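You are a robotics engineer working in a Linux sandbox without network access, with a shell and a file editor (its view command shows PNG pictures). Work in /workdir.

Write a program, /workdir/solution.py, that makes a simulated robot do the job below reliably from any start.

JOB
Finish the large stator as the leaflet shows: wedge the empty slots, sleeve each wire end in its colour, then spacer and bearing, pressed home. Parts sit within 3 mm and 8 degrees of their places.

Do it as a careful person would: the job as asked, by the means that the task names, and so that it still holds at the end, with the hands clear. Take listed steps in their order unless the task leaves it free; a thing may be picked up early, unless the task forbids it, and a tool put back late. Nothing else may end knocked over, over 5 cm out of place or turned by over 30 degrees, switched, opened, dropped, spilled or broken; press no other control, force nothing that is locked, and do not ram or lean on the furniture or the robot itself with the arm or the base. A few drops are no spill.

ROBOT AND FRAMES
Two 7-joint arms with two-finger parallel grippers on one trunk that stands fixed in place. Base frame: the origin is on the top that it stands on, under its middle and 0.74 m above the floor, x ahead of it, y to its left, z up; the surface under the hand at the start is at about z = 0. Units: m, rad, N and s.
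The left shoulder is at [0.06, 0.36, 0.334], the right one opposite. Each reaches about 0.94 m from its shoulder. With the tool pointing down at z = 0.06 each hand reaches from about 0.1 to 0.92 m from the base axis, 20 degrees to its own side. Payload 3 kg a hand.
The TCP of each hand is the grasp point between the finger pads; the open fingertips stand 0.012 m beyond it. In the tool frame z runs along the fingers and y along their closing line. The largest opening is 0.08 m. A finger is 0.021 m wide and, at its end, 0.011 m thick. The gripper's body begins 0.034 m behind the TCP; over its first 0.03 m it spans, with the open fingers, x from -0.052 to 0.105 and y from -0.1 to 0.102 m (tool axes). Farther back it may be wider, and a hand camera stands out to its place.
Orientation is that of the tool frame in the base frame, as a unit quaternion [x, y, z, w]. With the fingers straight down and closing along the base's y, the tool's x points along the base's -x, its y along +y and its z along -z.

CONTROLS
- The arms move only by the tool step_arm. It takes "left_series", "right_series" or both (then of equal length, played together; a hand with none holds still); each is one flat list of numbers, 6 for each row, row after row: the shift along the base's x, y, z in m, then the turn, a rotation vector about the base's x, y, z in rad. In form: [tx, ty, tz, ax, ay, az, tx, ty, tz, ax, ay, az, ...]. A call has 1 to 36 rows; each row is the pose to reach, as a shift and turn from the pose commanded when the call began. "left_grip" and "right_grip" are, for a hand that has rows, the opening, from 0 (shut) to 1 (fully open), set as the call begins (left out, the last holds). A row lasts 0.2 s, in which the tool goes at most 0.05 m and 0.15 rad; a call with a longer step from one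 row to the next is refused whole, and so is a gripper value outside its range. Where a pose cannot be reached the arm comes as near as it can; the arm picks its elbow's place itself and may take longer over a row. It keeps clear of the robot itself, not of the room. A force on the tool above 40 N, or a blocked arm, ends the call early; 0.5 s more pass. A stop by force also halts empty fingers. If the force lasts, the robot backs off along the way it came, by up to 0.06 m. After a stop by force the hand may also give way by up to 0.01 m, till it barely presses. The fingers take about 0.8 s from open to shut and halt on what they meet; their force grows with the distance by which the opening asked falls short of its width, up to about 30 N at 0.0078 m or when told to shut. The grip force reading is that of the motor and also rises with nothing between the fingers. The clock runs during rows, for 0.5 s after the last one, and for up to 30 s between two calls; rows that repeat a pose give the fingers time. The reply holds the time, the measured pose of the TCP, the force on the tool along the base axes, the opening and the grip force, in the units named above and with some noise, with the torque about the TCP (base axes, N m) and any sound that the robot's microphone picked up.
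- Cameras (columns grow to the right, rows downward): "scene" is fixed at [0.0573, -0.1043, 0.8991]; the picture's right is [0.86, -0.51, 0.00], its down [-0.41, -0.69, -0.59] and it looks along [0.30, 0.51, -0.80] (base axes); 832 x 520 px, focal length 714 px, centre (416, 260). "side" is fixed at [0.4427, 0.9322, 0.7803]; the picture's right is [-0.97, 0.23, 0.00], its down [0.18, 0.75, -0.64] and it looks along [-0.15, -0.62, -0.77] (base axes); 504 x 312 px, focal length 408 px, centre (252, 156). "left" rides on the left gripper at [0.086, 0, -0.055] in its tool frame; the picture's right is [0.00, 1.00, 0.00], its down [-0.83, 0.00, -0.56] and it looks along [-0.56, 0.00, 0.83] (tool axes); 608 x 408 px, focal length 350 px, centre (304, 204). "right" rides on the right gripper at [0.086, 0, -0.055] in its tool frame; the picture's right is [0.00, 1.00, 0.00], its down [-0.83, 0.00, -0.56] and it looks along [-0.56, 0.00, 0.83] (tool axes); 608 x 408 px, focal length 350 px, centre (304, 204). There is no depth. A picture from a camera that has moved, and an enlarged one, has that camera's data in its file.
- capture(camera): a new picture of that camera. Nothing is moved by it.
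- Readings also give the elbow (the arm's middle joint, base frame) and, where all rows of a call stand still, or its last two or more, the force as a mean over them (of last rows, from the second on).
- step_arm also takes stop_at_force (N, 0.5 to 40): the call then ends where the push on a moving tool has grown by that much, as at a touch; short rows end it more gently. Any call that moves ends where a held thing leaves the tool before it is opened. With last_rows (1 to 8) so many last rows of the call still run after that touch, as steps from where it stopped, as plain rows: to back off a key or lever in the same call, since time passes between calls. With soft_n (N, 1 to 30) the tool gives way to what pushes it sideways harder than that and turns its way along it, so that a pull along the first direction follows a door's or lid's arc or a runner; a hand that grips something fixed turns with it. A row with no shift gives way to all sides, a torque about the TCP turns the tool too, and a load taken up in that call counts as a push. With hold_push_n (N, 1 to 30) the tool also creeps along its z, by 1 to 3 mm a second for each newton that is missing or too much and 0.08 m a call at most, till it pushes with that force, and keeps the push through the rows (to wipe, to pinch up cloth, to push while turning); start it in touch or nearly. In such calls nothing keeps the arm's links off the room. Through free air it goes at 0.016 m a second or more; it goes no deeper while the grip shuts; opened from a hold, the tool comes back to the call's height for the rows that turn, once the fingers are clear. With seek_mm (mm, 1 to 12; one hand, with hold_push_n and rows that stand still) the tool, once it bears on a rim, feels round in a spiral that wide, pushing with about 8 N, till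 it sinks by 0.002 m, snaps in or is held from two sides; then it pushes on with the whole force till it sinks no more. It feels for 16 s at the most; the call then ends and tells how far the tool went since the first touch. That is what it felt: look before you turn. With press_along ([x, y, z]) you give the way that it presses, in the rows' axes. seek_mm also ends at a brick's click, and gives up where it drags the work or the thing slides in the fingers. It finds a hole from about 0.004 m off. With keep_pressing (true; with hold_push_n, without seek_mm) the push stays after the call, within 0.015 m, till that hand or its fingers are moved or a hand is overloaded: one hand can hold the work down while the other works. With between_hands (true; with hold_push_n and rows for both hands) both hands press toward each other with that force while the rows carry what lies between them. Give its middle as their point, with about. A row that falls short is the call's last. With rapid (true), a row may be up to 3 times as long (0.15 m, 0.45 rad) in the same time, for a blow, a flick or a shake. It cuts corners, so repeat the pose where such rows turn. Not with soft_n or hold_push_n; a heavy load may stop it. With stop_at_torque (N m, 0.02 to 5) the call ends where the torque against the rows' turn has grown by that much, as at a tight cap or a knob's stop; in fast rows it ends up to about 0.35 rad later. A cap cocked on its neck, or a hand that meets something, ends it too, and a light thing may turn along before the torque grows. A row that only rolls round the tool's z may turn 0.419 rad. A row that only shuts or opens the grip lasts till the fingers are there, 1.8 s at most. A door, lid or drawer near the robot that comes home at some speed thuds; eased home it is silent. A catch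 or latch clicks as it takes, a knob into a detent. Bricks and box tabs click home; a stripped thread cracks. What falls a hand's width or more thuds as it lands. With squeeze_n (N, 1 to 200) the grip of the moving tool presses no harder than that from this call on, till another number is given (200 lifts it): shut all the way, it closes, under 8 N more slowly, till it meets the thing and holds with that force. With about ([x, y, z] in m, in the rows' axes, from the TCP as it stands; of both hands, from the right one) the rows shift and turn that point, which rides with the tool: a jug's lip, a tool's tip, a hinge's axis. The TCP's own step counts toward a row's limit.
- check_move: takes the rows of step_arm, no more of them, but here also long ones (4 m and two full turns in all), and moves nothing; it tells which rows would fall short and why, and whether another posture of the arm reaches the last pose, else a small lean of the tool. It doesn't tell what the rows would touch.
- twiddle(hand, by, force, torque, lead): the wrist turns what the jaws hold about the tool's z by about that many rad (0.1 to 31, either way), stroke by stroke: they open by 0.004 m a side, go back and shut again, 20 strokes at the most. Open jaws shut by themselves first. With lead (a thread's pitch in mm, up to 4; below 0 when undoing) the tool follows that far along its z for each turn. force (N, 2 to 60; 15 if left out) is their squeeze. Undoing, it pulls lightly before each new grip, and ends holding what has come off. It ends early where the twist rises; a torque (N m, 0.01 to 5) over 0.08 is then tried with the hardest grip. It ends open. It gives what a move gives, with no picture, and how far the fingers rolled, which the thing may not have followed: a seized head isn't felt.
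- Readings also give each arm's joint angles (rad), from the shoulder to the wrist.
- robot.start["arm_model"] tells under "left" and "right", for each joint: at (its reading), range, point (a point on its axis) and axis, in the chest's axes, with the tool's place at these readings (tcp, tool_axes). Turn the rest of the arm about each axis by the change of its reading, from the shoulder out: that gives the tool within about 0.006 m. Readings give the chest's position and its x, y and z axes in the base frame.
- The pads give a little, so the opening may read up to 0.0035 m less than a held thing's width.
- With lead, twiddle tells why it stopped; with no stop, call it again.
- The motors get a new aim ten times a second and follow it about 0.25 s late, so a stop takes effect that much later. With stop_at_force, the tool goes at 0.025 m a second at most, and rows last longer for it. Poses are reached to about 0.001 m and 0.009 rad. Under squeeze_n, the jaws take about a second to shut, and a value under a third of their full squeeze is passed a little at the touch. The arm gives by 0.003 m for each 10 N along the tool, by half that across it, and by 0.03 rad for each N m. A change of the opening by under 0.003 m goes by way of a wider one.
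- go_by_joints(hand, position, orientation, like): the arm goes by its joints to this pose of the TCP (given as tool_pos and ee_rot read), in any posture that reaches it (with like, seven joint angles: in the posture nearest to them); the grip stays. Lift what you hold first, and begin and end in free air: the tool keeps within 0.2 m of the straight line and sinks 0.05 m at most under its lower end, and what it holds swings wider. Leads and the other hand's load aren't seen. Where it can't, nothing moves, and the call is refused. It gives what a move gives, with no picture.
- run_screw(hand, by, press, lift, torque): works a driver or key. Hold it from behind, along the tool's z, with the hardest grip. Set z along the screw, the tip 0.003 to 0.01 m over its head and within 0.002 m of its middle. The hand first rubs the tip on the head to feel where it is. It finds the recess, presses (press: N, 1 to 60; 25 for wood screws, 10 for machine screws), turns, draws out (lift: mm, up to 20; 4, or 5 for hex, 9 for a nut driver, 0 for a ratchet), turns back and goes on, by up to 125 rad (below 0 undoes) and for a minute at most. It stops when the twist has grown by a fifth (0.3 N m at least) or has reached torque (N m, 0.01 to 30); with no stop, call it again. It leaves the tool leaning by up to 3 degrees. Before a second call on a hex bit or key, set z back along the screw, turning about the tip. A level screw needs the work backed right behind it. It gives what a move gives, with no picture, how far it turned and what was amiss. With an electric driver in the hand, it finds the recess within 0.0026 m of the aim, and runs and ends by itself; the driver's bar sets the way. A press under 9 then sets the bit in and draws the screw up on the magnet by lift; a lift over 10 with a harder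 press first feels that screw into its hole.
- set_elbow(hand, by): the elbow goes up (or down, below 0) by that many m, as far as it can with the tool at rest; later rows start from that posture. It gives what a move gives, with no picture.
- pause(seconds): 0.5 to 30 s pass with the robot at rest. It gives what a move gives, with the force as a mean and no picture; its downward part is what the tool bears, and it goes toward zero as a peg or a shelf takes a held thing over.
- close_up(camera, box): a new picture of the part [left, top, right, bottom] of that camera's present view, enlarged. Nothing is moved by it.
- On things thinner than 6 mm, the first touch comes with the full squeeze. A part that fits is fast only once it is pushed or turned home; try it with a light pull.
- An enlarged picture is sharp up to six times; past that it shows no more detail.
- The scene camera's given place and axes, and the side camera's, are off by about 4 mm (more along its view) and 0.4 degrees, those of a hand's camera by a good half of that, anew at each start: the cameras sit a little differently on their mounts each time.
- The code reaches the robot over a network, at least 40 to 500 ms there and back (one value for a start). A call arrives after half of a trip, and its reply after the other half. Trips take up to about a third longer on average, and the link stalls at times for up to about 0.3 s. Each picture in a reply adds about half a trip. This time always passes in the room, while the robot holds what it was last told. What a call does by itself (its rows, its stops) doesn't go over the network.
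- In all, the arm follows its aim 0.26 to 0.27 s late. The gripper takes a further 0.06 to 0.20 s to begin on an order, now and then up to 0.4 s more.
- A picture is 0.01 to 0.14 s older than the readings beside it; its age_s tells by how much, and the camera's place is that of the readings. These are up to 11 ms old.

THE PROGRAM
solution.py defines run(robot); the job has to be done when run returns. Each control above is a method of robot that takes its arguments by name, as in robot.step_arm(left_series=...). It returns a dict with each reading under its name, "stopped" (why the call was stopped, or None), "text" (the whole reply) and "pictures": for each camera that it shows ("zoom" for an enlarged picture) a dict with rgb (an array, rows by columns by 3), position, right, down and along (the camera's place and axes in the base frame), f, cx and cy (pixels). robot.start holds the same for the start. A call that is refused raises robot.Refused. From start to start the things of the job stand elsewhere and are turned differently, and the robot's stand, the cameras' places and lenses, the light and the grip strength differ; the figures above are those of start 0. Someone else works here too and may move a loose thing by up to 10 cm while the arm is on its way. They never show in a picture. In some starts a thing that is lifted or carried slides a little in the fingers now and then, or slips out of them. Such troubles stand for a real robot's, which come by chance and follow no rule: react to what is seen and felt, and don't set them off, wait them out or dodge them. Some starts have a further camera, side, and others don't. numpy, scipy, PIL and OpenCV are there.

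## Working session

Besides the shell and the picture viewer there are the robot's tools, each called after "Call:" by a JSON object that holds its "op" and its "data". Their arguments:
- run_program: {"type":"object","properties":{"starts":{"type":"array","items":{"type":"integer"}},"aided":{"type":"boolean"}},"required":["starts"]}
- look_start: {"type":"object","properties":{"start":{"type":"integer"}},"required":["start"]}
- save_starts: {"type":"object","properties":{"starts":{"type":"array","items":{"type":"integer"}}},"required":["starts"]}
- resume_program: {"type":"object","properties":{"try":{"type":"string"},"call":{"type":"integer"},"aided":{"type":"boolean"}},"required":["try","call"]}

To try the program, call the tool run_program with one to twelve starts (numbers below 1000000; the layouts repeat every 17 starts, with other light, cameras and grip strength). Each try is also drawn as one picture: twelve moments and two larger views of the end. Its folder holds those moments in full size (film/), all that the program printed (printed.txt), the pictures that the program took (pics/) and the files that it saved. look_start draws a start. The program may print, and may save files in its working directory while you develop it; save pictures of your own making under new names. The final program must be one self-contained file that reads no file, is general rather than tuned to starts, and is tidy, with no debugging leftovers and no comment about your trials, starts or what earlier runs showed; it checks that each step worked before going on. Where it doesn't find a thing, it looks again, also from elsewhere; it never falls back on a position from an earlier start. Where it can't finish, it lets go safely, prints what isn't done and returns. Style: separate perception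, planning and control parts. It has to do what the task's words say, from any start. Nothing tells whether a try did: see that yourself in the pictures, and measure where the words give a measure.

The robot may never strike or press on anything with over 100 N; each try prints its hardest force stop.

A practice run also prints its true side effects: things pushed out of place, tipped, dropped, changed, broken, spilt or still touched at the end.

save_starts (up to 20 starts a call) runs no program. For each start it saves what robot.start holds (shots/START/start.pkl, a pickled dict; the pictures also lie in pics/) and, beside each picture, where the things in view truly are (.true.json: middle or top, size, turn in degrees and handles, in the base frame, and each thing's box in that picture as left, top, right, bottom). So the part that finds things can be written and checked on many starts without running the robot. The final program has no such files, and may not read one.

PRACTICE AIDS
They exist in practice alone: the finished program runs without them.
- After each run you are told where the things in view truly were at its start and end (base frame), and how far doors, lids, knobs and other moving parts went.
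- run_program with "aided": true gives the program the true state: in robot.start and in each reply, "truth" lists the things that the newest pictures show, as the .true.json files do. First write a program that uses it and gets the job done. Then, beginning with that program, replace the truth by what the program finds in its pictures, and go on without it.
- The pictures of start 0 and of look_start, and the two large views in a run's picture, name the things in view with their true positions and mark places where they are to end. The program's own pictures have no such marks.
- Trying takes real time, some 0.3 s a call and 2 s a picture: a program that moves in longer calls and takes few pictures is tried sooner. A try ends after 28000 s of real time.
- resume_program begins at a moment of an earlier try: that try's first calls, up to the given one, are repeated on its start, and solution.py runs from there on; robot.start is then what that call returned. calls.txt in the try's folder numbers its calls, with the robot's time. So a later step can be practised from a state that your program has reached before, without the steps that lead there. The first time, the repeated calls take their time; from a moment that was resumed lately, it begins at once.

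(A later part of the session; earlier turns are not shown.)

```bash
cd /workdir; cat src/50_job.py
```

```text
# ==========================================================================
# The job
# ==========================================================================

CLEAR_HEIGHT = 0.42
SURVEY_PLACES = ((0.385, 0.25, 0.55), (0.385, 0.48, 0.45), (0.385, 0.05, 0.45), (0.28, 0.28, 0.45))      # of the camera
TOUCH, PULL, PUSH, PRESS = 3.5, 5.0, 7.0, 15.0
SURE, DOUBTFUL = 0.45, 0.33      # scores of a fallen part
PROBES = np.array([(0, 0), (0, 0), (1, 0), (-1, 0), (0, 1), (0, -1), (2, 0), (-2, 0), (1, 0), (-1, 0)]) * 1.2 * MM
COSTLY = 13.0      # a part is rather moved to a bare spot first than taken to its seat by a plan that costs more
MOST_TRIES, MOST_SETBACKS = 10, 24


class Job:
    def __init__(self, robot):
        self.robot, self.scene = robot, Scene()
        self.planner = Planner(robot.start, self.scene)
        self.arms = {hand: Arm(robot, hand, self.planner) for hand in HANDS}
        self.arm = self.arms['right']
        self.seat = self.transfer = self.stroke = None      # those under way
        self.held = None      # the pose, in the tool frame, of the part in the fingers
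        self.tries, self.set_down = Counter(), []
        self.first_pictures = self.last_pictures = None      # of the stator from all sides

    # Getting about

    def use(self, hand):
        """Let this hand work, with the other one out of its way."""
        if hand != self.arm.hand:
            self.arm.travel(PARKED[self.arm.hand])
            self.arms[hand].reply = self.arm.reply
            self.arm = self.arms[hand]
        if self.arm.mount is None and self.scene.seats:
            self.study_stator()

    def approach(self, stroke):
        """Go to the top of a stroke, and make sure that the arm can go down it."""
        self.withdraw()
        self.stroke = stroke
        self.arm.travel(stroke.posture, stroke.high)
        if not self.arm.reaches(stroke.low):
            raise Setback('the place is out of reach')

    def withdraw(self):
        """Go back up the stroke that is under way."""
        stroke, self.stroke = self.stroke, None
        if stroke is not None:
            self.arm.rise(stroke.high[2, 3])

    def visit(self, views):
        """Go to one view after another with open fingers, leaving out those that the arm doesn't get to."""
        for view in views:
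            try:
                self.arm.travel(view.posture, view.high)
            except Setback:
                continue
            self.arm.grip(FULL_OPENING)
            yield view

    # Looking

    def overviews(self):
        """Pictures of the table from above, from one place after another."""
        self.use('left')
        for place in SURVEY_PLACES:
            tool = pose(place, [[0, 1, 0], [1, 0, 0], [0, 0, -1]]) @ np.linalg.inv(self.arm.camera)
            for _ in self.visit(self.planner.strokes('left', [tool], FULL_OPENING, shortest=0)):
                yield self.arm.overview()

    def pictures_of(self, points, distances):
        """Close pictures of these points from several sides."""
        views = plan_views(self.planner, self.arm.hand, self.arm.camera, points.mean(0), distances)
        return [self.arm.look(points) for _ in self.visit(views)]

    def stator_outline(self):
        return carried(self.scene.stator, arc((0, 0, RIM_TOP), STATOR_RADIUS + 12 * MM)[:, :3])

    def survey(self):
        """Find the stator, the things round it, and how far the job has come."""
        scene = self.scene
        for picture in self.overviews():
            show('survey',picture,np.zeros((0,6))) #DBG
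            stator = find_stator(picture)
            if stator is not None:
                scene.stator = stator
                read_overview(picture, scene)
                self.study_stator()
                picture.camera = picture.given @ self.arm.mount
                record('survey',self.arm.last,picture=picture,scene=scene) #DBG
                read_overview(picture, scene)
                log('survey',[(p.colour,p.pose[:2,3].round(3)) for p in scene.parts],len(scene.spots),'spots') #DBG
                return
        raise Setback('the stator is not found')

    def study_stator(self, final=False):
        """Look at the stator from all sides: that gives its pose, the camera's mount, and the state of the seats.

        A fallen part may hide a seat, so those that are done are doubted only at the final look.
        """
        scene = self.scene
        pictures = self.pictures_of(self.stator_outline(), (0.33, 0.21, 0.21, 0.21))
        if len(pictures) < 2:
            raise Setback('the arm gets to no place from where to see the stator')
        record('calib',self.arm.last,pictures=pictures,scene=scene,hand=self.arm.hand) #DBG
        scene.stator, self.arm.mount = calibrate(pictures, scene.stator)
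        for p in pictures: show('calib',p,placed(self.scene.stator,stator_edges())) #DBG
        self.first_pictures, self.last_pictures = self.first_pictures or pictures, pictures
        if not scene.seats:
            scene.seats = order_seats(self.planner, find_seats(pictures, scene.stator))
        for seat in scene.seats:
            if seat.state != 'home' or (final and seat.shape not in RINGS):
                seat.state = seat_state(pictures, scene.stator, seat)

    def sight_stator(self):
        """Measure the stator anew from where the hand is.  Returns the picture."""
        picture = self.arm.look(self.stator_outline())
        self.scene.stator = measure_stator(picture, self.scene.stator)
        return picture

    def sight_held(self, touched):
        """Measure anew how the part sits in the fingers."""
        arm, shape = self.arm, self.transfer.part.shape
        picture = arm.look(box_round(arm.pose @ self.held, shape, 10 * MM))
        record('held',arm.last,picture=picture,tool=arm.pose,part=self.transfer.part,held=self.held,opening=arm.width,touched=touched) #DBG
        self.held = measure_held(picture, arm.pose, shape, self.held, arm.width, touched)
        log('    pose-aim',((arm.pose-arm.aim)[:3,3]*1e3).round(2),'stator',(self.scene.stator[:3,3]*1e3).round(1)) #DBG
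        true_held(arm.last,arm.pose@self.held,self.transfer.part) #DBG

    def search(self, seat):
        """Find a part for the seat, wherever it stands or lies.  A doubtful sight of it on the stator comes last."""
        scene, shape = self.scene, seat.shape
        sureness, on_stator = measure_loose(self.last_pictures, scene, seat, scene.stator[:3, 3] + [0, 0, 90 * MM],
                                            np.array([64, 64, 26]) * MM, self.first_pictures)
        record('top',self.arm.last,pictures=self.last_pictures,before=self.first_pictures,scene=scene,seat=seat) #DBG
        if sureness > SURE:
            truth(self.robot,scene) #DBG
            return [on_stator]
        for picture in self.overviews():
            show('search',picture,np.zeros((0,6))); record('search',self.arm.last,picture=picture,scene=scene,seat=seat) #DBG
            racks, parts = find_racks(picture, scene.stator)
            scene.racks += [rack for rack in racks if all(gap(rack, known) > RACK_WIDTH / 2 for known in scene.racks)]
            parts = [part for part in parts if part.colour == seat.colour]
            if parts:
                return parts
            guesses = [part for part in self.set_down if part.colour == seat.colour]
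            guesses += guess_lying(picture, scene, shape, seat.colour)
            guesses += guess_upright(picture, scene, shape, seat.colour)
            fits = sorted((rate_guess(picture, guess) for guess in guesses), key=lambda fit: -fit[0])
            log('  guesses',[(round(s,2),'UL'[not g.upright],g.middle[:2,3].round(3)) for s,g in fits[:4]]) #DBG
            for guess in [guess for score, guess in fits[:2] if score > DOUBTFUL]:
                pictures = [picture] + self.pictures_of(box_round(guess.pose, shape, 20 * MM), (0.23, 0.23))
                record('loose',self.arm.last,pictures=pictures,guess=guess,scene=scene) #DBG
                score, part = measure_loose(pictures, scene, seat, guess.middle[:3, 3], np.array([12, 12, 16]) * MM)
                if score > SURE and part.middle[2, 3] > scene.ground(part.middle[:3, 3]) - 5 * MM:
                    truth(self.robot,scene) #DBG
                    return [part]
        truth(self.robot,scene) #DBG
        self.tries[seat] += 1
        if sureness > DOUBTFUL:
            return [on_stator]
        raise Setback('no part for it is found')

    # Handling

    def reach_for(self, transfer):
        """Bring the fingertips down beside the part, steered by a look at it.  Returns that picture."""
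        self.use(transfer.pick.hand)
        arm, part, grip, stroke = self.arm, transfer.part, transfer.grip, transfer.pick
        arm.grip(grip.opening)
        self.approach(stroke)
        goal = shift(z=-grip.hover) @ stroke.low
        planned = part.pose = goal @ grip.held
        arm.glide(shift(z=SHORT_STROKE) @ stroke.low)
        picture = arm.look(box_round(part.pose, part.shape, 10 * MM))
        part.pose = measure_part([picture], part)
        goal = pose(part.pose[:3, 3]) @ turn(z=rotation_between(planned, part.pose)[2]) @ pose(-planned[:3, 3]) @ goal
        arm.glide(shift(z=(12 if grip.hover else 22) * MM) @ goal)
        step, force = (0.7 * MM, TOUCH) if grip.hover else (3 * MM, 5.0)
        arm.move(shift(z=-2 * grip.hover) @ goal, step, rest=2, force=force)
        log('  pick err',((arm.pose-goal)[:3,3]*1e3).round(2),bool(arm.reply['stopped']),arm.reading('contact_force')) #DBG
        if arm.pose[2, 3] > goal[2, 3] + 3 * MM + grip.hover:
            raise Setback('the fingers met something')
        return picture

    def take(self, transfer):
        """Grip the part, and note how it sits in the fingers."""
        picture = self.reach_for(transfer)
        arm, part, grip = self.arm, transfer.part, transfer.grip
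        part.pose = measure_part([picture, arm.look(box_round(part.pose, part.shape, 6 * MM))], part)
        arm.grip(0)
        log('  width',arm.width,arm.reading('contact_force')) #DBG
        if not max(grip.width - 3.5 * MM, 0.8 * MM) < arm.width < grip.opening - 6 * MM:
            arm.grip(grip.opening)
            raise Setback('the grip missed')
        seen = np.linalg.inv(arm.pose) @ part.middle
        seen[1, 3] = 0      # the pads centre the part and square it
        self.held = squared(seen, np.array([0, 1, 0])) @ shift(z=part.shape.length / 2)
        log('  held0',((self.held-grip.held)[:3,3]*1e3).round(2),(rotation_between(grip.held,self.held)/DEG).round(1)) #DBG
        self.scene.parts = [other for other in self.scene.parts if other is not part]
        self.transfer, arm.load, arm.gripped = transfer, box_round(self.held, part.shape, 4 * MM), arm.width
        maybe_drop(self,part) #DBG

    def shove(self, transfer):
        """Push a part out of a corner where no grip fits.  It has to be looked for afterwards."""
        self.reach_for(transfer)
        self.arm.move(shift(z=MM) @ self.arm.aim)
        self.arm.glide(shift(*(transfer.place.low - transfer.pick.low)[:3, 3]) @ self.arm.aim)
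        self.withdraw()
        self.scene.parts.remove(transfer.part)

    def put_down(self, stroke):
        """Lower the held part till it touches, and let it go.  A wedge can be fitted only once it lies flat."""
        arm, part, grip = self.arm, self.transfer.part, self.transfer.grip
        self.approach(stroke)
        arm.glide(shift(z=15 * MM) @ stroke.low)
        arm.move(shift(z=-10 * MM) @ stroke.low, MM, force=TOUCH)
        log('  put err',((arm.pose-stroke.low)[:3,3]*1e3).round(2)) #DBG
        frame = arm.pose @ self.held
        self.scene.parts.append(self.scene.laid_down(part, frame))
        self.set_down.append(self.scene.laid_down(part, frame))
        arm.let_go(grip.opening)
        if replace(part, pose=frame).on_edge:
            arm.rise(arm.aim[2, 3] + 5 * MM)
            arm.glide(shift(*14 * MM * frame[:2, 0]) @ arm.aim)
        self.withdraw()

    def tool_at(self, seat, top, probe=(0, 0)):
        """The tool's pose, on the stroke under way, that has the held part's top at this height over its seat."""
        heading = symmetries(seat.shape)[self.stroke.index]
        return seat.pose(self.scene.stator, top) @ heading @ shift(*probe) @ np.linalg.inv(self.held)

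    def feel_in(self, seat, probe):
        """Lower the held part into its seat, this far off the aim.  Returns whether the seat has caught it."""
        arm, shape = self.arm, seat.shape
        over = shape.entry + shape.length

        def lower(top, step, force):
            return arm.move(self.tool_at(seat, top, probe), step, rest=1, force=force)

        def foot():
            entry = seat.pose(self.scene.stator, shape.entry)
            return carried(np.linalg.inv(entry) @ arm.pose @ self.held, np.array([0, 0, -shape.length]))

        stopped = lower(over + 3 * MM, 3 * MM, TOUCH) or lower(over - 4 * MM, 0.7 * MM, TOUCH)
        log('  entry',probe*1e3,(foot()*1e3).round(2),bool(stopped),arm.reading('contact_force')) #DBG
        if stopped and (shape in RINGS or foot()[2] > -1.5 * MM):
            return foot()[2] < -shape.caught
        if shape is SLEEVE:      # it might swing aside and pass the wire
            lower(over - 10 * MM, 1.5 * MM, PUSH)
            self.sight_held(touched=True)
            log('  aside',(foot()*1e3).round(2)) #DBG
            if np.linalg.norm(foot()[:2]) > 3 * MM or foot()[2] > -shape.caught:
                return False
        lower(shape.release, 1.5 * MM if shape is SLEEVE else 0.7 * MM, PUSH)
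        log('  down',(foot()*1e3).round(2),bool(arm.reply['stopped']),arm.reading('contact_force')) #DBG
        return foot()[2] < -shape.caught

    def insert(self, seat):
        """Bring the held part into its seat, and let it go there."""
        arm, grip, over = self.arm, self.transfer.grip, seat.shape.entry + seat.shape.length
        self.approach(self.transfer.place)
        touched = False
        for probe in PROBES:
            tool = self.tool_at(seat, over + 15 * MM)
            too_low = RIM_TOP + 70 * MM - (tool @ arm.camera)[2, 3]      # for the camera to see the stator
            arm.glide(shift(z=max(min(too_low, self.stroke.high[2, 3] - tool[2, 3]), 0)) @ tool)
            self.sight_stator()
            self.sight_held(touched)
            if np.linalg.norm(rotation_between(grip.held, self.held)) > 7 * DEG:      # the hand must come another way
                self.withdraw()
                grip, touched = replace(grip, held=self.held), False
                places = plan_places(self.planner, arm.hand, seat, grip)
                if not places:
                    raise Setback('the part has swung too far in the fingers')
                self.approach(places[0])
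            elif self.feel_in(seat, probe):
                arm.let_go(grip.width + LETTING_GO)
                return self.withdraw()
            else:
                touched = True
                arm.rise(self.tool_at(seat, over + 8 * MM)[2, 3])
        raise Setback('the part does not go in')

    def press(self, seat):
        """Press the part home with the fingertips, and feel where it then stands."""
        stroke, shape = plan_press(self.planner, seat, self.arm.hand), seat.shape
        if stroke is None:
            raise Setback('neither hand can press there')
        planned = np.linalg.inv(self.scene.stator) @ shift(z=-HOVER) @ stroke.low
        self.use(stroke.hand)
        arm = self.arm
        arm.grip(shape.straddle)
        self.approach(stroke)
        above = shift(z=shape.entry + shape.length - shape.home + 3 * MM)
        arm.glide(above @ self.scene.stator @ planned)
        self.sight_stator()
        home = self.scene.stator @ planned
        arm.glide(above @ home)
        stopped = (arm.move(shift(z=4 * MM) @ home, 1.2 * MM, force=PRESS)
                   or arm.move(shift(z=-9 * MM) @ home, 0.6 * MM, force=PRESS))
        proud = arm.pose[2, 3] - home[2, 3]
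        log('press',seat,round(proud*1e3,2),bool(stopped),'snap' in arm.reply['text'],'tilt',round(np.arcsin(home[2,0])/DEG)) #DBG
        if not stopped or abs(proud) > 2.5 * MM:
            raise Setback(f'pressed, the fingertips stand {proud / MM:.1f} mm above its home')
        self.withdraw()

    def turn_over(self, seat):
        """Take a bearing that has not snapped in off the shaft, and lay it on its other face."""
        part = Part(seat.shape, seat.colour, seat.pose(self.scene.stator, seat.shape.home))
        transfer = plan_turnover(self.planner, part, self.arm.hand) if self.tries[seat] + 3 <= MOST_TRIES else None
        if transfer is None:
            raise Setback('it does not snap in')
        log_plan('TURN OVER',seat,transfer,self) #DBG
        self.take(transfer)
        fast = self.arm.move(shift(z=8 * MM) @ self.arm.aim, MM, force=PULL)
        log('  pull',bool(fast),self.arm.reading('contact_force'),self.arm.pose[2,3]-transfer.pick.low[2,3]) #DBG
        seat.state = 'home' if fast else 'empty'
        if not fast:
            self.approach(transfer.place)
            self.arm.glide(transfer.place.low)
        self.arm.let_go(transfer.grip.opening)
        self.withdraw()

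    # The order of things

    def advance(self, seat):
        """Do the next step for this seat: press its part home, fit it, or first move it to a better place."""
        scene = self.scene
        if seat.state == 'on':
            self.press(seat)
            if seat.shape is BEARING and not any(arm.heard_snap for arm in self.arms.values()):
                return self.turn_over(seat)
            seat.state = 'home'
            return
        if seat.shape in RINGS and self.tries[seat] > 2:      # look at it closely this time
            scene.parts = [part for part in scene.parts if part.colour != seat.colour]
        if not any(part.colour == seat.colour for part in scene.parts):
            scene.parts += self.search(seat)
        parts = [part for part in scene.parts if part.colour == seat.colour]
        transfer = plan_transfer(self.planner, parts, seat, self.arm.hand)
        if transfer is None or transfer.cost > COSTLY:
            relocation = plan_relocation(self.planner, parts[0], seat, self.arm.hand)
            if relocation is not None:
                log_plan('RELOCATE',seat,relocation,self) #DBG
                self.take(relocation)
                return self.put_down(relocation.place)
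        if transfer is None:
            push = plan_shove(self.planner, parts[0], self.arm.hand)
            if push is not None:
                log_plan('SHOVE',seat,push,self); log('  way',(push.place.low-push.pick.low)[:3,3]) #DBG
                return self.shove(push)
            self.tries[seat] += 1
            raise Setback('neither hand can bring the part there')
        log_plan('',seat,transfer,self) #DBG
        self.take(transfer)
        self.insert(seat)
        self.arm.grip(self.arm.width + APPROACH)
        seat.state = 'on' if seat.shape in RINGS else seat_state([self.sight_stator()], scene.stator, seat)
        if seat.state == 'empty':
            raise Setback('the part is not seen in its seat')

    def back_off(self):
        """Get the hand clear, and lay down what it holds: on a bare spot, or else where it came from."""
        self.withdraw()
        if self.arm.load is not None:
            transfer = self.transfer
            puts = plan_put_downs(self.planner, transfer.part, transfer.grip, transfer.pick)
            self.put_down(puts[0] if puts else transfer.pick)

    def next_seat(self):
        """The first seat that is not done and still has tries left.  The bearing waits for the spacer."""
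        for seat in self.scene.seats:
            if seat.state != 'home' and self.tries[seat] < MOST_TRIES:
                return seat
            if seat.state != 'home' and seat.shape is SPACER:
                break
        return None

    def work(self):
        """Take stock, then fill the seats in their order, till a look at the stator shows nothing more to do."""
        self.seat = None
        self.back_off()
        self.survey()
        while (seat := self.next_seat()) is not None:
            self.seat = seat
            self.tries[seat] += 1
            self.advance(seat)
            if self.next_seat() is None:
                self.seat = None
                self.study_stator(final=True)

    def do(self):
        for arm in self.arms.values():
            arm.rise(CLEAR_HEIGHT)
        for _ in range(MOST_SETBACKS):
            try:
                self.work()
                break
            except (Setback, self.robot.Refused) as setback:
                print(f'{self.seat or "Taking stock"}: {setback}')
                log('SETBACK',self.seat,setback,'t',self.arm.reply['time'],'tcp',self.arm.pose[:3,3],'w',self.arm.width) #DBG
                show('setback',self.arm.picture(self.robot.capture(camera=self.arm.hand)['pictures'][self.arm.hand]),np.zeros((0,6))) #DBG
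                if self.stroke is not None and not isinstance(setback, Slip):
                    self.planner.failed.append(self.stroke)
        try:
            self.back_off()
            self.arm.travel(PARKED[self.arm.hand])
        except (Setback, self.robot.Refused) as setback:
            print(f'Clearing the hands: {setback}')

    def undone(self):
        return [str(seat) for seat in self.scene.seats if seat.state != 'home'] if self.scene.seats else ['everything']


def run(robot):
    job = Job(robot)
    job.do()
    print('Not done: ' + ', '.join(job.undone()) if job.undone() else 'The stator is finished.')
    log('END',job.undone(),'t',job.arm.reply['time']) #DBG
```

```bash
cd /workdir; cat src/00_head.py src/30_plan.py
```

```text
"""Finish the large stator: wedges, then sleeves, then spacer and bearing.

Perception finds the things by colour from above and measures them by their
edges from close by.  Planning picks hand, grasp and arm posture for each part.
Control moves the arms, and the job at the end ties the three together.

Units are m, rad and N.  A pose is a 4 x 4 matrix in the base frame.
"""
from collections import Counter
from dataclasses import dataclass, field, replace
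from itertools import permutations

import cv2
import numpy as np
from scipy.ndimage import uniform_filter
from scipy.optimize import least_squares
from scipy.sparse.csgraph import dijkstra
from scipy.spatial.distance import cdist
from scipy.spatial.transform import Rotation

MM = 1e-3
DEG = np.pi / 180
HANDS = ('left', 'right')


class Setback(Exception):
    """A step did not work; the message tells what was seen or felt."""


class Slip(Setback):
    """The held part has left the fingers."""


# ==========================================================================
# Geometry and the things of the job
# ==========================================================================

def pose(place=(0, 0, 0), axes=np.eye(3)):
    result = np.eye(4)
    result[:3, :3], result[:3, 3] = axes, place
    return result


def shift(x=0.0, y=0.0, z=0.0):
    return pose((x, y, z))


def turn(x=0.0, y=0.0, z=0.0):
    return pose(axes=Rotation.from_rotvec([x, y, z]).as_matrix())


def nudge(step):
    """The pose for a shift and a rotation vector, six numbers in all."""
    return shift(*step[:3]) @ turn(*step[3:6])


def rotation_between(old, new):
    return Rotation.from_matrix(new[..., :3, :3] @ np.swapaxes(old[..., :3, :3], -1, -2)).as_rotvec()


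def carried(frame, points):
    return points @ frame[:3, :3].T + frame[:3, 3]


def yawed(frame, yaw):
    """The frame turned about the upright through its origin."""
    return pose(frame[:3, 3], turn(z=yaw)[:3, :3] @ frame[:3, :3])


def squared(frame, direction):
    """The frame turned about its origin so that the nearest of its axes lies along the direction."""
    cosines = direction @ frame[:3, :3]
    nearest = np.abs(cosines).argmax()
    correction = Rotation.align_vectors([direction], [frame[:3, nearest] * np.sign(cosines[nearest])])[0]
    return pose(frame[:3, 3], correction.as_matrix() @ frame[:3, :3])


def grid(*axes):
    return np.stack(np.meshgrid(*axes, indexing='ij'), -1).reshape(-1, len(axes))


def span(reach, step):
    count = round(reach / step)
    return np.arange(-count, count + 1) * step


@dataclass(frozen=True)
class Shape:
    """A kind of part.  Its frame lies in its top face, with z up and y along its width."""
    name: str
    length: float
    width: float
    thickness: float
    bore: float
    bevel: float       # of its rims, or the length of a wedge's point
    stored: float      # height of its top where it waits
    hold: float        # the TCP grips it this far above its top
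    radius: float      # of its seat, from the stator's axis
    entry: float       # height at which its foot meets the seat
    caught: float      # with its foot this far in, the seat guides it
    release: float     # height of its top when it is let go
    home: float        # height of its top when it is home
    straddle: float    # opening of the fingertips that press it home


WEDGE = Shape('wedge', *np.array([28, 11.4, 3.2, 0, 3.5, 34, 3, 55.5, 68, 4.5, 90, 73, 0]) * MM)
SLEEVE = Shape('sleeve', *np.array([32, 6.6, 6.6, 3.4, 0, 46, -2, 36, 115, 8, 110, 110, 4.5]) * MM)
SPACER = Shape('spacer', *np.array([12, 22, 22, 12.4, 0.75, 12, 3, 0, 113.3, 1.2, 95, 89, 16]) * MM)
BEARING = Shape('bearing', *np.array([10, 32, 32, 12.2, 0.5, 10, 4.5, 0, 113.3, 1.2, 103, 99, 16]) * MM)
RINGS = (SPACER, BEARING)
SLEEVE_COLOURS = ('black', 'red', 'yellow', 'blue')

STATOR_RADIUS, RIM_TOP, WINDING_TOP, COLLAR_TOP = np.array([62.5, 65, 74, 77.5]) * MM
SLOT_ANGLES = np.arange(12) * 30 * DEG
WIRE_ANGLES = (45 + 90 * np.arange(4)) * DEG
NEST_DEPTH, NEST_WIDTH, NEST_TOP = np.array([114, 148, 6.5]) * MM
RACK_LENGTH, RACK_WIDTH, RACK_TOP, PEG_TOP = np.array([160, 44, 16, 28]) * MM
RACK_STATIONS = np.array([-60, -20, 20, 60]) * MM
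LEAFLET_WIDTH, LEAFLET_HEIGHT, LEAFLET_LEAN, LEAFLET_DEPTH = 0.42, 0.265, 0.138, 0.193


def sides_of(shape):
    """The ways in which a part can lie: its turn about its length, and its height and width then."""
    on_edge = [(turn(z=np.pi / 2), shape.width, shape.thickness)]
    return [(turn(), shape.thickness, shape.width)] + on_edge * (shape is WEDGE)


def box_round(frame, shape, margin=0.0):
    """The corners of a box round a part at this pose."""
    x, y = shape.thickness / 2 + margin, shape.width / 2 + margin
    return carried(frame, grid([-x, x], [-y, y], [-shape.length - margin, margin]))


def box_distance(u, v, half_u, half_v):
    return np.maximum(np.abs(u) - half_u, np.abs(v) - half_v)


def gap(one, other):
    """The level distance between two poses."""
    return np.linalg.norm(one[:2, 3] - other[:2, 3])


@dataclass(eq=False)
class Part:
    shape: Shape
    colour: str
    pose: np.ndarray
    leaning: bool = False      # it rests on something else than the ground, and its pose is not sure

    @property
    def upright(self):
        return abs(self.pose[2, 2]) > 0.7

    @property
    def on_edge(self):
        return self.shape is WEDGE and abs(self.pose[2, 1]) > 0.7

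    @property
    def plain(self):
        """How far down a wedge is plain to see: the foot of one that stands is in the rack or in the shade."""
        return WEDGE.stored - RACK_TOP if self.upright else WEDGE.length

    @property
    def middle(self):
        return self.pose @ shift(z=-self.shape.length / 2)

    @property
    def levelled(self):
        """Its pose once it has settled on the nearest of its sides."""
        return squared(self.middle, np.array([0, 0, 1])) @ shift(z=self.shape.length / 2)


@dataclass(eq=False)
class Seat:
    """A place on the stator that wants a part.  It is 'empty', or the part is 'on' it, or 'home'."""
    shape: Shape
    colour: str
    angle: float
    state: str = 'empty'

    def pose(self, stator, top):
        return stator @ turn(z=self.angle) @ shift(self.shape.radius, 0, top)

    def __str__(self):
        if self.shape is WEDGE:
            return f'wedge at {self.angle / DEG:.0f} degrees'
        return f'{self.colour} {self.shape.name}'


@dataclass
class Scene:
    """What is known of the table.  The frames of stator, leaflet and racks lie in its top."""
    stator: np.ndarray = None
    leaflet: np.ndarray = None
    racks: list = field(default_factory=list)
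    parts: list = field(default_factory=list)
    seats: list = field(default_factory=list)
    spots: list = field(default_factory=list)

    def ground(self, points):
        """The height of the table, nest, rack or stator under these points."""
        x, y, _ = np.moveaxis(carried(np.linalg.inv(self.stator), points), -1, 0)
        height = NEST_TOP * (box_distance(x, y, NEST_DEPTH / 2, NEST_WIDTH / 2) < 0)
        for rack in self.racks:
            u, v, _ = np.moveaxis(carried(np.linalg.inv(rack), points), -1, 0)
            height = np.where(box_distance(u, v, RACK_LENGTH / 2, RACK_WIDTH / 2) < 0, RACK_TOP, height)
        return np.where(np.hypot(x, y) < STATOR_RADIUS, WINDING_TOP, height)

    def laid_down(self, part, frame):
        """The part as it comes to rest when let go at this pose.  A wedge on its edge is tipped over along its x."""
        part = Part(part.shape, part.colour, frame)
        if part.on_edge:
            part.pose = frame @ shift(WEDGE.width / 2 + WEDGE.thickness / 2) @ turn(z=np.pi / 2)
        drop = box_round(part.levelled, part.shape)[:, 2].min() - self.ground(part.middle[:3, 3])
        return replace(part, pose=shift(z=-drop) @ part.levelled)


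# ==========================================================================
# Planning: kinematics, free room, and the choice of hand, grasp and posture
# ==========================================================================

DOWN = pose(axes=np.diag([-1.0, 1.0, -1.0]))
FULL_OPENING = 0.08
TRAVEL_HEIGHT = 0.18        # of the TCP between strokes
SHORT_STROKE = 0.05
APPROACH, LETTING_GO = 10 * MM, 6 * MM      # by how much the fingers then stand wider than the part
TALLEST, FARTHEST = 0.28, 0.64              # height and depth allowed for where the table has not been searched
FINGERTIP, FINGER_WIDTH = 12 * MM, 21 * MM
HOVER = 2.5 * MM            # a stroke that ends in a touch is planned to this far above it
SHOVE = 45 * MM             # the length of a push
TOPPLE = 118 * DEG          # a ring tipped this far falls on its other face
YAWS = np.arange(0, 360, 10) * DEG
TILTS = np.array([0, 6, -6, 12, -12, 18, -18, 23, -23, 30, -30, 40, -40, 50, -50]) * DEG
LYING_TILTS = np.array([45, 40, 35, 30, -30, -25, -20]) * DEG
ELBOW_SWINGS = (0.0, 0.7, -0.7, 1.5, -1.5)
# Postures from folded ahead to turned outward, with the shoulder edge-on to the work.  Any way may lead over them.
FOLDED = np.array([(0.6, -0.8, 0.0, 2.45, 0.0, 1.4, -0.8), (0.0, -0.8, 0.0, 2.45, 0.0, 1.4, -0.8),
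                   (-1.2, -0.8, 0.0, 2.45, 0.0, 1.4, -0.8), (0.0, 0.2, -1.3, 1.8, 0.2, 1.3, -0.8),
                   (0.85, 0.25, -2.15, 1.95, 0.2, 1.3, -0.8)])
PARKED = {'left': FOLDED[-1], 'right': FOLDED[1]}
LEAST_ROOM = 0.3            # of the margin wished for

# Low and high corners in the tool frame: body, block, plug, camera rod, camera, camera's back, wrist.
HAND_BODY = np.array([((-33, -103, -110), (33, 101, -34)), ((-54, -19, -85), (-30, 19, -45)),
                      ((-54, -45, -85), (-30, -19, -53)), ((30, -18, -75), (75, 18, -51)),
                      ((75, -14, -75), (106, 14, -49)), ((30, -20, -110), (112, 20, -62)),
                      ((-45, -45, -170), (45, 100, -110))]) * MM


def hand_boxes(opening, load=None):
    """The hand's body, its fingers at this opening, and the corners of what they hold."""
    half, gape, boxes = FINGER_WIDTH / 2, opening / 2, []
    for side in (-1, 1):
        for thick, back, front in ((11 * MM, -8 * MM, FINGERTIP), (27 * MM, -40 * MM, -8 * MM)):
            ys = sorted((side * gape, side * (gape + thick)))
            boxes.append(((-half, ys[0], back), (half, ys[1], front)))
    if load is not None:
        boxes.append((load.min(0), load.max(0)))
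    return np.concatenate([HAND_BODY, boxes])


class Chain:
    """The kinematics of one arm, for many postures at once."""

    def __init__(self, start, hand):
        model = start['arm_model'][hand]
        chest = pose(start['chest position'], np.array(start['chest axes']).T)
        self.zero = np.array(model['at'])
        self.low, self.high = np.array(model['range']).T
        self.low[1] = max(self.low[1], -1.4)      # leaning back farther, the arm comes too near its own foot
        self.points = carried(chest, np.array(model['point']))
        self.axes = np.array(model['axis']) @ chest[:3, :3].T
        self.axes /= np.linalg.norm(self.axes, axis=1, keepdims=True)
        self.tool = chest @ pose(model['tcp'], Rotation.from_matrix(np.array(model['tool_axes']).T).as_matrix())
        self.twists = np.zeros((7, 4, 4))
        self.twists[:, :3, :3] = np.cross(np.eye(3), self.axes[:, None])
        self.twists[:, :3, 3] = np.cross(self.points, self.axes)

    def forward(self, postures):
        """The tool's poses, and a point and the direction of each joint's axis."""
        angles, twists = (postures - self.zero).T[..., None, None], self.twists[:, None]
        links = np.eye(4) + np.sin(angles) * twists + (1 - np.cos(angles)) * (twists @ twists)
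        for j in range(1, 7):
            links[j] = links[j - 1] @ links[j]
        points = np.einsum('jnab,jb->nja', links[..., :3, :], np.c_[self.points, np.ones(7)])
        return links[6] @ self.tool, points, np.einsum('jnab,jb->nja', links[..., :3, :3], self.axes)

    def inverse(self, goals, postures, steps):
        """Postures near the given ones for these tool poses, and whether each got there."""
        postures, errors, busy = postures.copy(), np.ones(len(goals)), np.arange(len(goals))
        for _ in range(steps):
            tools, points, axes = self.forward(postures[busy])
            twist = goals[busy, :3, :3] @ tools[:, :3, :3].transpose(0, 2, 1)
            angle = np.arccos(np.clip((np.trace(twist, 0, 1, 2) - 1) / 2, -0.999, 1))
            sines = (twist[:, [2, 0, 1], [1, 2, 0]] - twist[:, [1, 2, 0], [2, 0, 1]]) / 2
            error = np.c_[goals[busy, :3, 3] - tools[:, :3, 3], 0.3 * sines / np.sinc(angle / np.pi)[:, None]]
            errors[busy] = np.linalg.norm(error, axis=1) + (angle > 1)
            weights = np.sqrt(np.clip(self.slack(postures[busy]) / 0.15, 0.2, 1))
            levers = tools[:, None, :3, 3] - points
            slopes = np.concatenate([np.cross(axes, levers), 0.3 * axes], 2) * weights[..., None]
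            step = slopes @ np.linalg.solve(slopes.transpose(0, 2, 1) @ slopes + 1e-4 * np.eye(6), error[..., None])
            step = step[..., 0] * weights
            step /= np.maximum(1, np.abs(step).max(1, keepdims=True) / 0.5)
            before, postures[busy] = postures[busy], np.clip(postures[busy] + step, self.low + 0.012, self.high - 0.012)
            busy = busy[np.abs(postures[busy] - before).max(1) > 0.0005]
            if not len(busy):
                break
        return postures, errors < MM

    def slack(self, postures):
        return np.minimum(postures - self.low, self.high - postures)

    def seeds(self, goals):
        """For each goal, first guesses with the elbow swung to several sides, and some by chance."""
        hand = np.sign(self.axes[0, 2])
        offset = goals[:, :2, 3] - 0.2 * goals[:, :2, 2] - self.points[0, :2]
        heading = hand * np.arctan2(offset[:, 1], offset[:, 0])
        roll = heading - hand * np.arctan2(-goals[:, 1, 0], -goals[:, 0, 0])
        middle = (self.low[6] + self.high[6]) / 2
        seeds = np.tile([0, -0.3, 0, 2.5, 0, 0.9, 0], (len(goals), len(ELBOW_SWINGS), 1))
        seeds[..., 0], seeds[..., 2] = heading[:, None] - np.array(ELBOW_SWINGS), np.array(ELBOW_SWINGS) * hand
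        seeds[..., 6] = ((roll - middle + np.pi) % (2 * np.pi) - np.pi + middle)[:, None]
        chance = np.random.default_rng(0).uniform(self.low, self.high, (len(goals), min(12, 2 + 100 // len(goals)), 7))
        chance[..., 0], chance[..., 3] = heading[:, None] - chance[..., 2] * hand, 2.5
        return np.clip(np.concatenate([seeds, chance], 1), self.low + 0.1, self.high - 0.1)

    def spheres(self, postures):
        """Spheres (centre and radius) round the arm from its shoulder to its elbow, and from there to its hand."""
        tools, points, axes = self.forward(postures)

        def along(first, last, radius, count):
            centres = first[:, None] + np.linspace(0, 1, count)[:, None] * (last - first)[:, None]
            return np.concatenate([centres, np.full(centres.shape[:2] + (1,), radius)], 2)
< truncated lines 334-578 >
... Stroke
    cost: float


def on_corner(tilt, roll=0.0):
    """The tool's pose, leaning about the closing line, that has the fingertips' lowest edge at the origin."""
    return turn(y=tilt) @ turn(x=roll) @ DOWN @ shift(np.copysign(FINGER_WIDTH / 2, tilt), 0, -FINGERTIP)


def fingertips(tilt, height, roll=0.0):
    """That pose, shifted so that the pads' middle at this height is over the origin."""
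    aside = min(FINGER_WIDTH / 2, height / np.tan(max(2 * abs(tilt), 1e-6)))
    return shift(np.copysign(1, tilt) * aside) @ on_corner(tilt, roll)


def top_grip(shape, tilt, side=0):
    """The grip from above on a part's top end, across its width or, on its other side, its thickness."""
    roll, _, width = sides_of(shape)[side]
    tool = shift(z=shape.hold - FINGERTIP + on_corner(tilt)[2, 3]) @ turn(y=tilt) @ DOWN
    return Grip(np.linalg.inv(roll @ tool), width, width + APPROACH, 0.0, 3 * abs(tilt))


def grips(shape):
    """The grips on a part's top end from which it can be fitted: from above, and from the side for one that lies."""
    result = [top_grip(shape, tilt, side) for tilt in TILTS for side in range(len(sides_of(shape)))]
    for tilt in LYING_TILTS:      # the hand leans over the top end, and the pads cover 7 mm of it
        side, height = np.sign(tilt), shape.thickness / 2
        beyond = min(height / np.tan(abs(tilt)), FINGER_WIDTH * np.cos(tilt))
        lying = shift(side * (7 * MM - beyond), 0, height) @ turn(y=side * np.pi / 2)
        result.append(Grip(np.linalg.inv(on_corner(tilt)) @ lying, shape.width, shape.width + APPROACH, HOVER,
                           1 + 3 * (np.pi / 2 - abs(tilt))))
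    return result


def symmetries(shape):
    return np.array([turn(z=yaw) for yaw in ((0, np.pi) if shape is WEDGE else YAWS)])


def plan_picks(planner, hand, part, grip):
    """Strokes that take the part in this grip, with the fingers closing level."""
    if part.leaning:
        return []
    poses = part.pose @ symmetries(part.shape)
    if part.shape is not WEDGE:
        poses = np.vstack([poses, poses @ shift(z=-part.shape.length) @ turn(y=np.pi)])
    tools = shift(z=grip.hover) @ poses @ np.linalg.inv(grip.held)
    usable = (np.abs(tools[:, 2, 1]) < 6 * DEG) & (tools[:, 2, 2] < -0.5) & (part.upright != bool(grip.hover))
    return planner.strokes(hand, tools[usable], grip.opening, part.middle)


def plan_places(planner, hand, seat, grip):
    """Strokes that bring a part in this grip into its seat."""
    target = seat.pose(planner.scene.stator, seat.shape.release)
    tools = target @ symmetries(seat.shape) @ np.linalg.inv(grip.held)
    return planner.strokes(hand, tools, grip.width + LETTING_GO, target)


def plan_transfer(planner, parts, seat, active):
    """The best way to take one of these like parts to the seat, or None.  The active hand is preferred."""
    options = [(grip.cost + 2.5 * (hand != active), hand, grip) for hand in HANDS for grip in grips(seat.shape)]
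    transfers = []
    for handicap, hand, grip in sorted(options, key=lambda option: option[0]):
        if transfers and transfers[0].cost < handicap + 1:
            break
        picks = [(part, pick) for part in parts for pick in plan_picks(planner, hand, part, grip)[:2]
                 if not transfers or handicap + pick.cost < transfers[0].cost]
        places = plan_places(planner, hand, seat, grip) if picks else []
        for part, pick in picks if places else []:
            place = min(places, key=lambda stroke: stroke.cost + 0.1 * np.abs(stroke.posture - pick.posture).sum())
            transfers.append(Transfer(part, grip, pick, place, handicap + pick.cost + place.cost))
        transfers = cheapest_first(transfers)
    return transfers[0] if transfers else None


def order_seats(planner, seats):
    """The seats with the slots that are hardest for a grip from the side first: a fallen wedge gets the easiest."""
    def ease(seat):
        costs = [(grip.hover, grip.cost + stroke.cost) for hand in HANDS for grip in grips(WEDGE)
                 for stroke in plan_places(planner, hand, seat, grip)[:1]]
        return [-min((cost for hover, cost in costs if hover == kind), default=np.inf) for kind in (HOVER, 0.0)]

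    slots = [seat for seat in seats if seat.shape is WEDGE]
    return sorted(slots, key=ease) + seats[len(slots):]


def breed(planner, fitness, size):
    """Sets of that many numbers from -1 to 1, drawn by chance and bred till they leave room, and their fitness."""
    random = np.random.default_rng(len(planner.failed))
    draws = random.uniform(-1, 1, (1200, size))
    for _ in range(6):
        scores = fitness(draws)
        order = np.argsort(-scores, kind='stable')[:200]
        fit, scores = (array[order[scores[order] > LEAST_ROOM]] for array in (draws, scores))
        changes = random.normal(size=(640, size)) * random.uniform(0.01, 0.15, (640, 1))
        draws = np.vstack([draws[order], np.clip(np.repeat(draws[order[:80]], 8, 0) + changes, -1, 1)])
    return fit, scores


def obstacles_with(scene, part, hover):
    """The obstacles for fingertips that go down beside a part, planned to this far above their goal."""
    shape, obstacles = part.shape, obstacles_of(scene, part.middle)
    if shape in RINGS:
        return obstacles
    radius, aside = shape.thickness / 2, (shape.width - shape.thickness) / 2
    body = grid([0.0], [-aside, aside], span(shape.length / 2 - radius, 2 * MM))
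    return np.vstack([obstacles, spheres(carried(shift(z=hover) @ part.middle, body), radius, 5 * MM)])


def breed_grips(planner, hand, part, axis, width, skew):
    """Pairs of a grip and a stroke that close along this axis of a part, give or take the skew.

    The yaw, tilt and roll of the tool, and where it grips, are bred for free room.
    """
    shape = part.shape
    corners, opening = box_round(part.pose, shape), width + APPROACH * (1 if skew < 15 * DEG or shape in RINGS else 2)
    bottom = max(corners[:, 2].min(), planner.scene.ground(part.middle[:3, 3]) - 2 * MM)
    spare = max(corners[:, 2].max() - bottom - WEDGE.thickness, 0)
    hover = HOVER * (spare < 5 * MM)
    base = shift(*part.middle[:2, 3], bottom + max(hover, 0.6 * MM)) @ turn(z=np.arctan2(-axis[0], axis[1]))
    along = min(np.ptp(corners @ base[:3, 0]) / 2 - 2 * MM, 10 * MM)
    limits = np.array([skew, 58 * DEG, min(spare / 0.05, 10 * DEG), along, 0 if hover else spare - 3 * MM, 1])
    weights = [shape not in RINGS, 1.5, 1, 1, 0.5, 0] * (limits > 0.5 * MM)
    obstacles = obstacles_with(planner.scene, part, hover)

    def tools_for(draws):
        return np.array([base @ shift(along, 0, abs(lift) + abs(roll) * (opening / 2 + 11 * MM))
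                         @ turn(z=yaw + np.pi * (half > 0)) @ fingertips(tilt, 3 * MM, roll)
                         for yaw, tilt, roll, along, lift, half in draws * limits])

    def fitness(draws):
        """The free room, or less where the pads don't reach well over the part's axis."""
        tools = tools_for(draws)
        spine = carried(shift(z=hover) @ part.middle, grid([0.0], [0.0], span(shape.length / 2 - MM, MM)))
        x, _, z = np.moveaxis((spine - tools[:, None, :3, 3]) @ tools[:, :3, :3], -1, 0)
        bite = np.minimum(FINGER_WIDTH / 2 - np.abs(x), FINGERTIP - z).max(1) / min(0.3 * shape.thickness, 2 * MM)
        grasp = np.where((bite > 1) & bool(hover), 1, bite * LEAST_ROOM)
        return np.minimum(planner.hand_room(tools, hand_boxes(opening), obstacles), np.minimum(grasp, 0.7))

    fit, scores = breed(planner, fitness, len(limits))
    costs = np.abs(fit) @ weights + 6 * (0.7 - scores) + (width == shape.length)
    tools = tools_for(fit)
    held = [np.linalg.inv(shift(z=-hover) @ tool) @ part.pose for tool in tools]
    return [(Grip(held[stroke.index], width, opening, hover, costs[stroke.index]), stroke)
            for stroke in planner.strokes(hand, tools, opening, part.middle)]


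def plan_rough_picks(planner, hand, part):
    """Pairs of a grip and a stroke that get hold of a part in a tight place anyhow, the best first."""
    shape, pairs = part.shape, []
    sides = [(axis, width) for axis, width in zip(part.pose[:3, :3].T, (shape.thickness, shape.width, shape.length))
             if abs(axis[2]) < 0.6]
    for skew in (45 * DEG,) if shape is not WEDGE and part.upright else (12 * DEG, 40 * DEG):
        for axis, width in sides if not pairs else []:
            limit = min(skew, 20 * DEG) if width == shape.length else skew
            pairs += breed_grips(planner, hand, part, axis, width, limit)
    return sorted(pairs, key=lambda pair: pair[0].cost + pair[1].cost)


def plan_put_downs(planner, part, grip, pick, height=HOVER):
    """Strokes that bring a part this near to a bare spot of the table, as it was picked but for its heading."""
    tool = shift(z=-grip.hover) @ pick.low
    bottom = box_round(tool @ grip.held, part.shape)[:, 2].min()
    tool = shift(*-(tool @ grip.held @ shift(z=-part.shape.length / 2))[:2, 3], height - bottom) @ tool
    tools = [spot @ turn(z=yaw) @ tool for spot in planner.scene.spots for yaw in YAWS[::3]]
    return planner.strokes(pick.hand, tools, grip.opening)


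def plan_relocation(planner, part, seat, active):
    """The best way to move a part to a bare spot from where it can be taken to the seat, or None."""
    options = [(grip.cost + pick.cost + 2.5 * (hand != active), grip, pick)
               for hand in HANDS for grip, pick in plan_rough_picks(planner, hand, part)[:1]]
    for cost, grip, pick in sorted(options, key=lambda option: option[0]):
        puts, transfers = plan_put_downs(planner, part, grip, pick), []
        for put in puts[:len(puts) // 2 + 1:len(puts) // 24 + 1]:
            moved = planner.scene.laid_down(part, put.low @ grip.held)
            onward = plan_transfer(planner, [moved], seat, pick.hand)
            if onward:
                transfers.append(Transfer(part, grip, pick, put, cost + put.cost + onward.cost))
            if len(transfers) > 3:
                break
        if transfers:
            return cheapest_first(transfers)[0]
    return None


def plan_shove(planner, part, active):
    """The best way to set the shut fingertips down beside a part and push it into the open, or None.

    The heading of the push, the yaw and tilt of the tool, and where it comes down, are bred for free room.
    """
    scene, boxes, middle = planner.scene, hand_boxes(0), part.middle[:3, 3]
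    others, everything = obstacles_of(scene, part.middle), obstacles_with(scene, part, HOVER)
    base = shift(*middle[:2], scene.ground(middle) + HOVER)

    def tools_for(draws, share):
        """The tool's poses this far along the push.  At two thirds it is where the part was."""
        return np.array([base @ turn(z=heading) @ shift((share - 2 / 3) * SHOVE, aside) @ turn(z=yaw) @ on_corner(tilt)
                         for heading, yaw, tilt, aside in draws * [np.pi, np.pi, 45 * DEG, 12 * MM]])

    def fitness(draws):
        """The free room, with more for an open end, or less where the fingers would miss the part or ride over it."""
        tools, last = tools_for(draws, 2 / 3), tools_for(draws, 1)
        heading = (last - tools)[:, :3, 3] / (SHOVE / 3)
        x, y, z = np.einsum('ni,nij->jn', middle + [0, 0, HOVER] - tools[:, :3, 3], tools[:, :3, :3])
        bite = np.minimum(FINGER_WIDTH / 2 - box_distance(x, y, 0, 0), FINGERTIP - z) / (0.3 * part.shape.thickness)
        lean = np.einsum('ni,ni->n', heading, tools[:, :3, 2])
        way = middle + np.linspace(0.4, 1.2, 5)[:, None, None] * SHOVE * heading
        free = np.array([(cdist(points, others[:, :3]) - others[:, 3]).min(1) for points in way])
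        room = np.min([planner.hand_room(tools_for(draws, 0), boxes, everything), planner.hand_room(tools, boxes, others),
                       planner.hand_room(last, boxes, others), bite * LEAST_ROOM, free.min(0) / (5 * MM),
                       LEAST_ROOM + 5 * np.minimum(0.1 - lean, lean + 0.6)], 0)
        return np.minimum(room, 0.7) + (room > LEAST_ROOM) * np.minimum(free[-1] / 0.04, 1)

    fit, scores = breed(planner, fitness, 4)
    for hand in sorted(HANDS, key=lambda hand: hand != active):
        strokes = planner.strokes(hand, tools_for(fit, 0), 0, part.middle)
        if strokes:
            down = min(strokes, key=lambda stroke: stroke.cost - 6 * scores[stroke.index])
            grip = Grip(np.linalg.inv(shift(z=-HOVER) @ down.low) @ part.pose, 0, 0, HOVER, 0)
            return Transfer(part, grip, down, replace(down, low=tools_for(fit, 1)[down.index]), down.cost)
    return None


def plan_turnover(planner, part, active):
    """The best way to lift a ring and tip it so far, just over a bare spot, that it falls on its other face; or None."""
    for hand in sorted(HANDS, key=lambda hand: hand != active):
        for tilt in np.array([-58, -50]) * DEG:
            grip = top_grip(part.shape, tilt)
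            for pick in plan_picks(planner, hand, part, grip)[:1]:
                tipped = replace(pick, low=pick.low @ turn(y=TOPPLE))
                for height in np.array([10, 18, 26]) * MM:
                    for put in plan_put_downs(planner, part, grip, tipped, height)[:1]:
                        return Transfer(part, grip, pick, put, pick.cost + put.cost)
    return None


def plan_press(planner, seat, active):
    """The best stroke that brings the fingertips down on the part in a seat, or None."""
    shape = seat.shape
    top, tilts = seat.pose(planner.scene.stator, shape.home + HOVER), np.repeat(TILTS[:11], len(symmetries(shape)))
    off_windings = 5 * MM * (shape is WEDGE)
    tools = [top @ shift(off_windings * (tilt == 0)) @ symmetry @ fingertips(tilt, 0.4 * MM)
             for tilt in TILTS[:11] for symmetry in symmetries(shape)]
    for hand in sorted(HANDS, key=lambda hand: hand != active):
        strokes = planner.strokes(hand, tools, shape.straddle, top)
        if strokes:
            return min(strokes, key=lambda stroke: stroke.cost + 4 * abs(tilts[stroke.index]))
    return None


def plan_views(planner, hand, camera, point, distances):
    """Places at these distances from which the hand's camera sees the point from sides that differ widely."""
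    views = []

    def unhidden(tool):
        sight = np.linspace(point, (tool @ camera)[:3, 3], 30)[2:]
        return (planner.scene.ground(sight) < sight[:, 2]).all()

    def sameness(stroke):
        return sum(2 * max(0, 2 - np.linalg.norm(rotation_between(view.high, stroke.high))) ** 2 for view in views)

    for distance in distances:
        back = pose(-carried(camera, np.array([0, 0, distance])))
        tools = [pose(point) @ turn(z=yaw) @ turn(y=tilt) @ DOWN @ back for yaw in YAWS[::2] for tilt in (0, 20 * DEG)]
        strokes = planner.strokes(hand, [tool for tool in tools if unhidden(tool)], FULL_OPENING, shortest=0)
        if strokes:
            views.append(min(strokes, key=lambda stroke: stroke.cost + sameness(stroke) + 4 * stroke.low[2, 0]))
    return views
```

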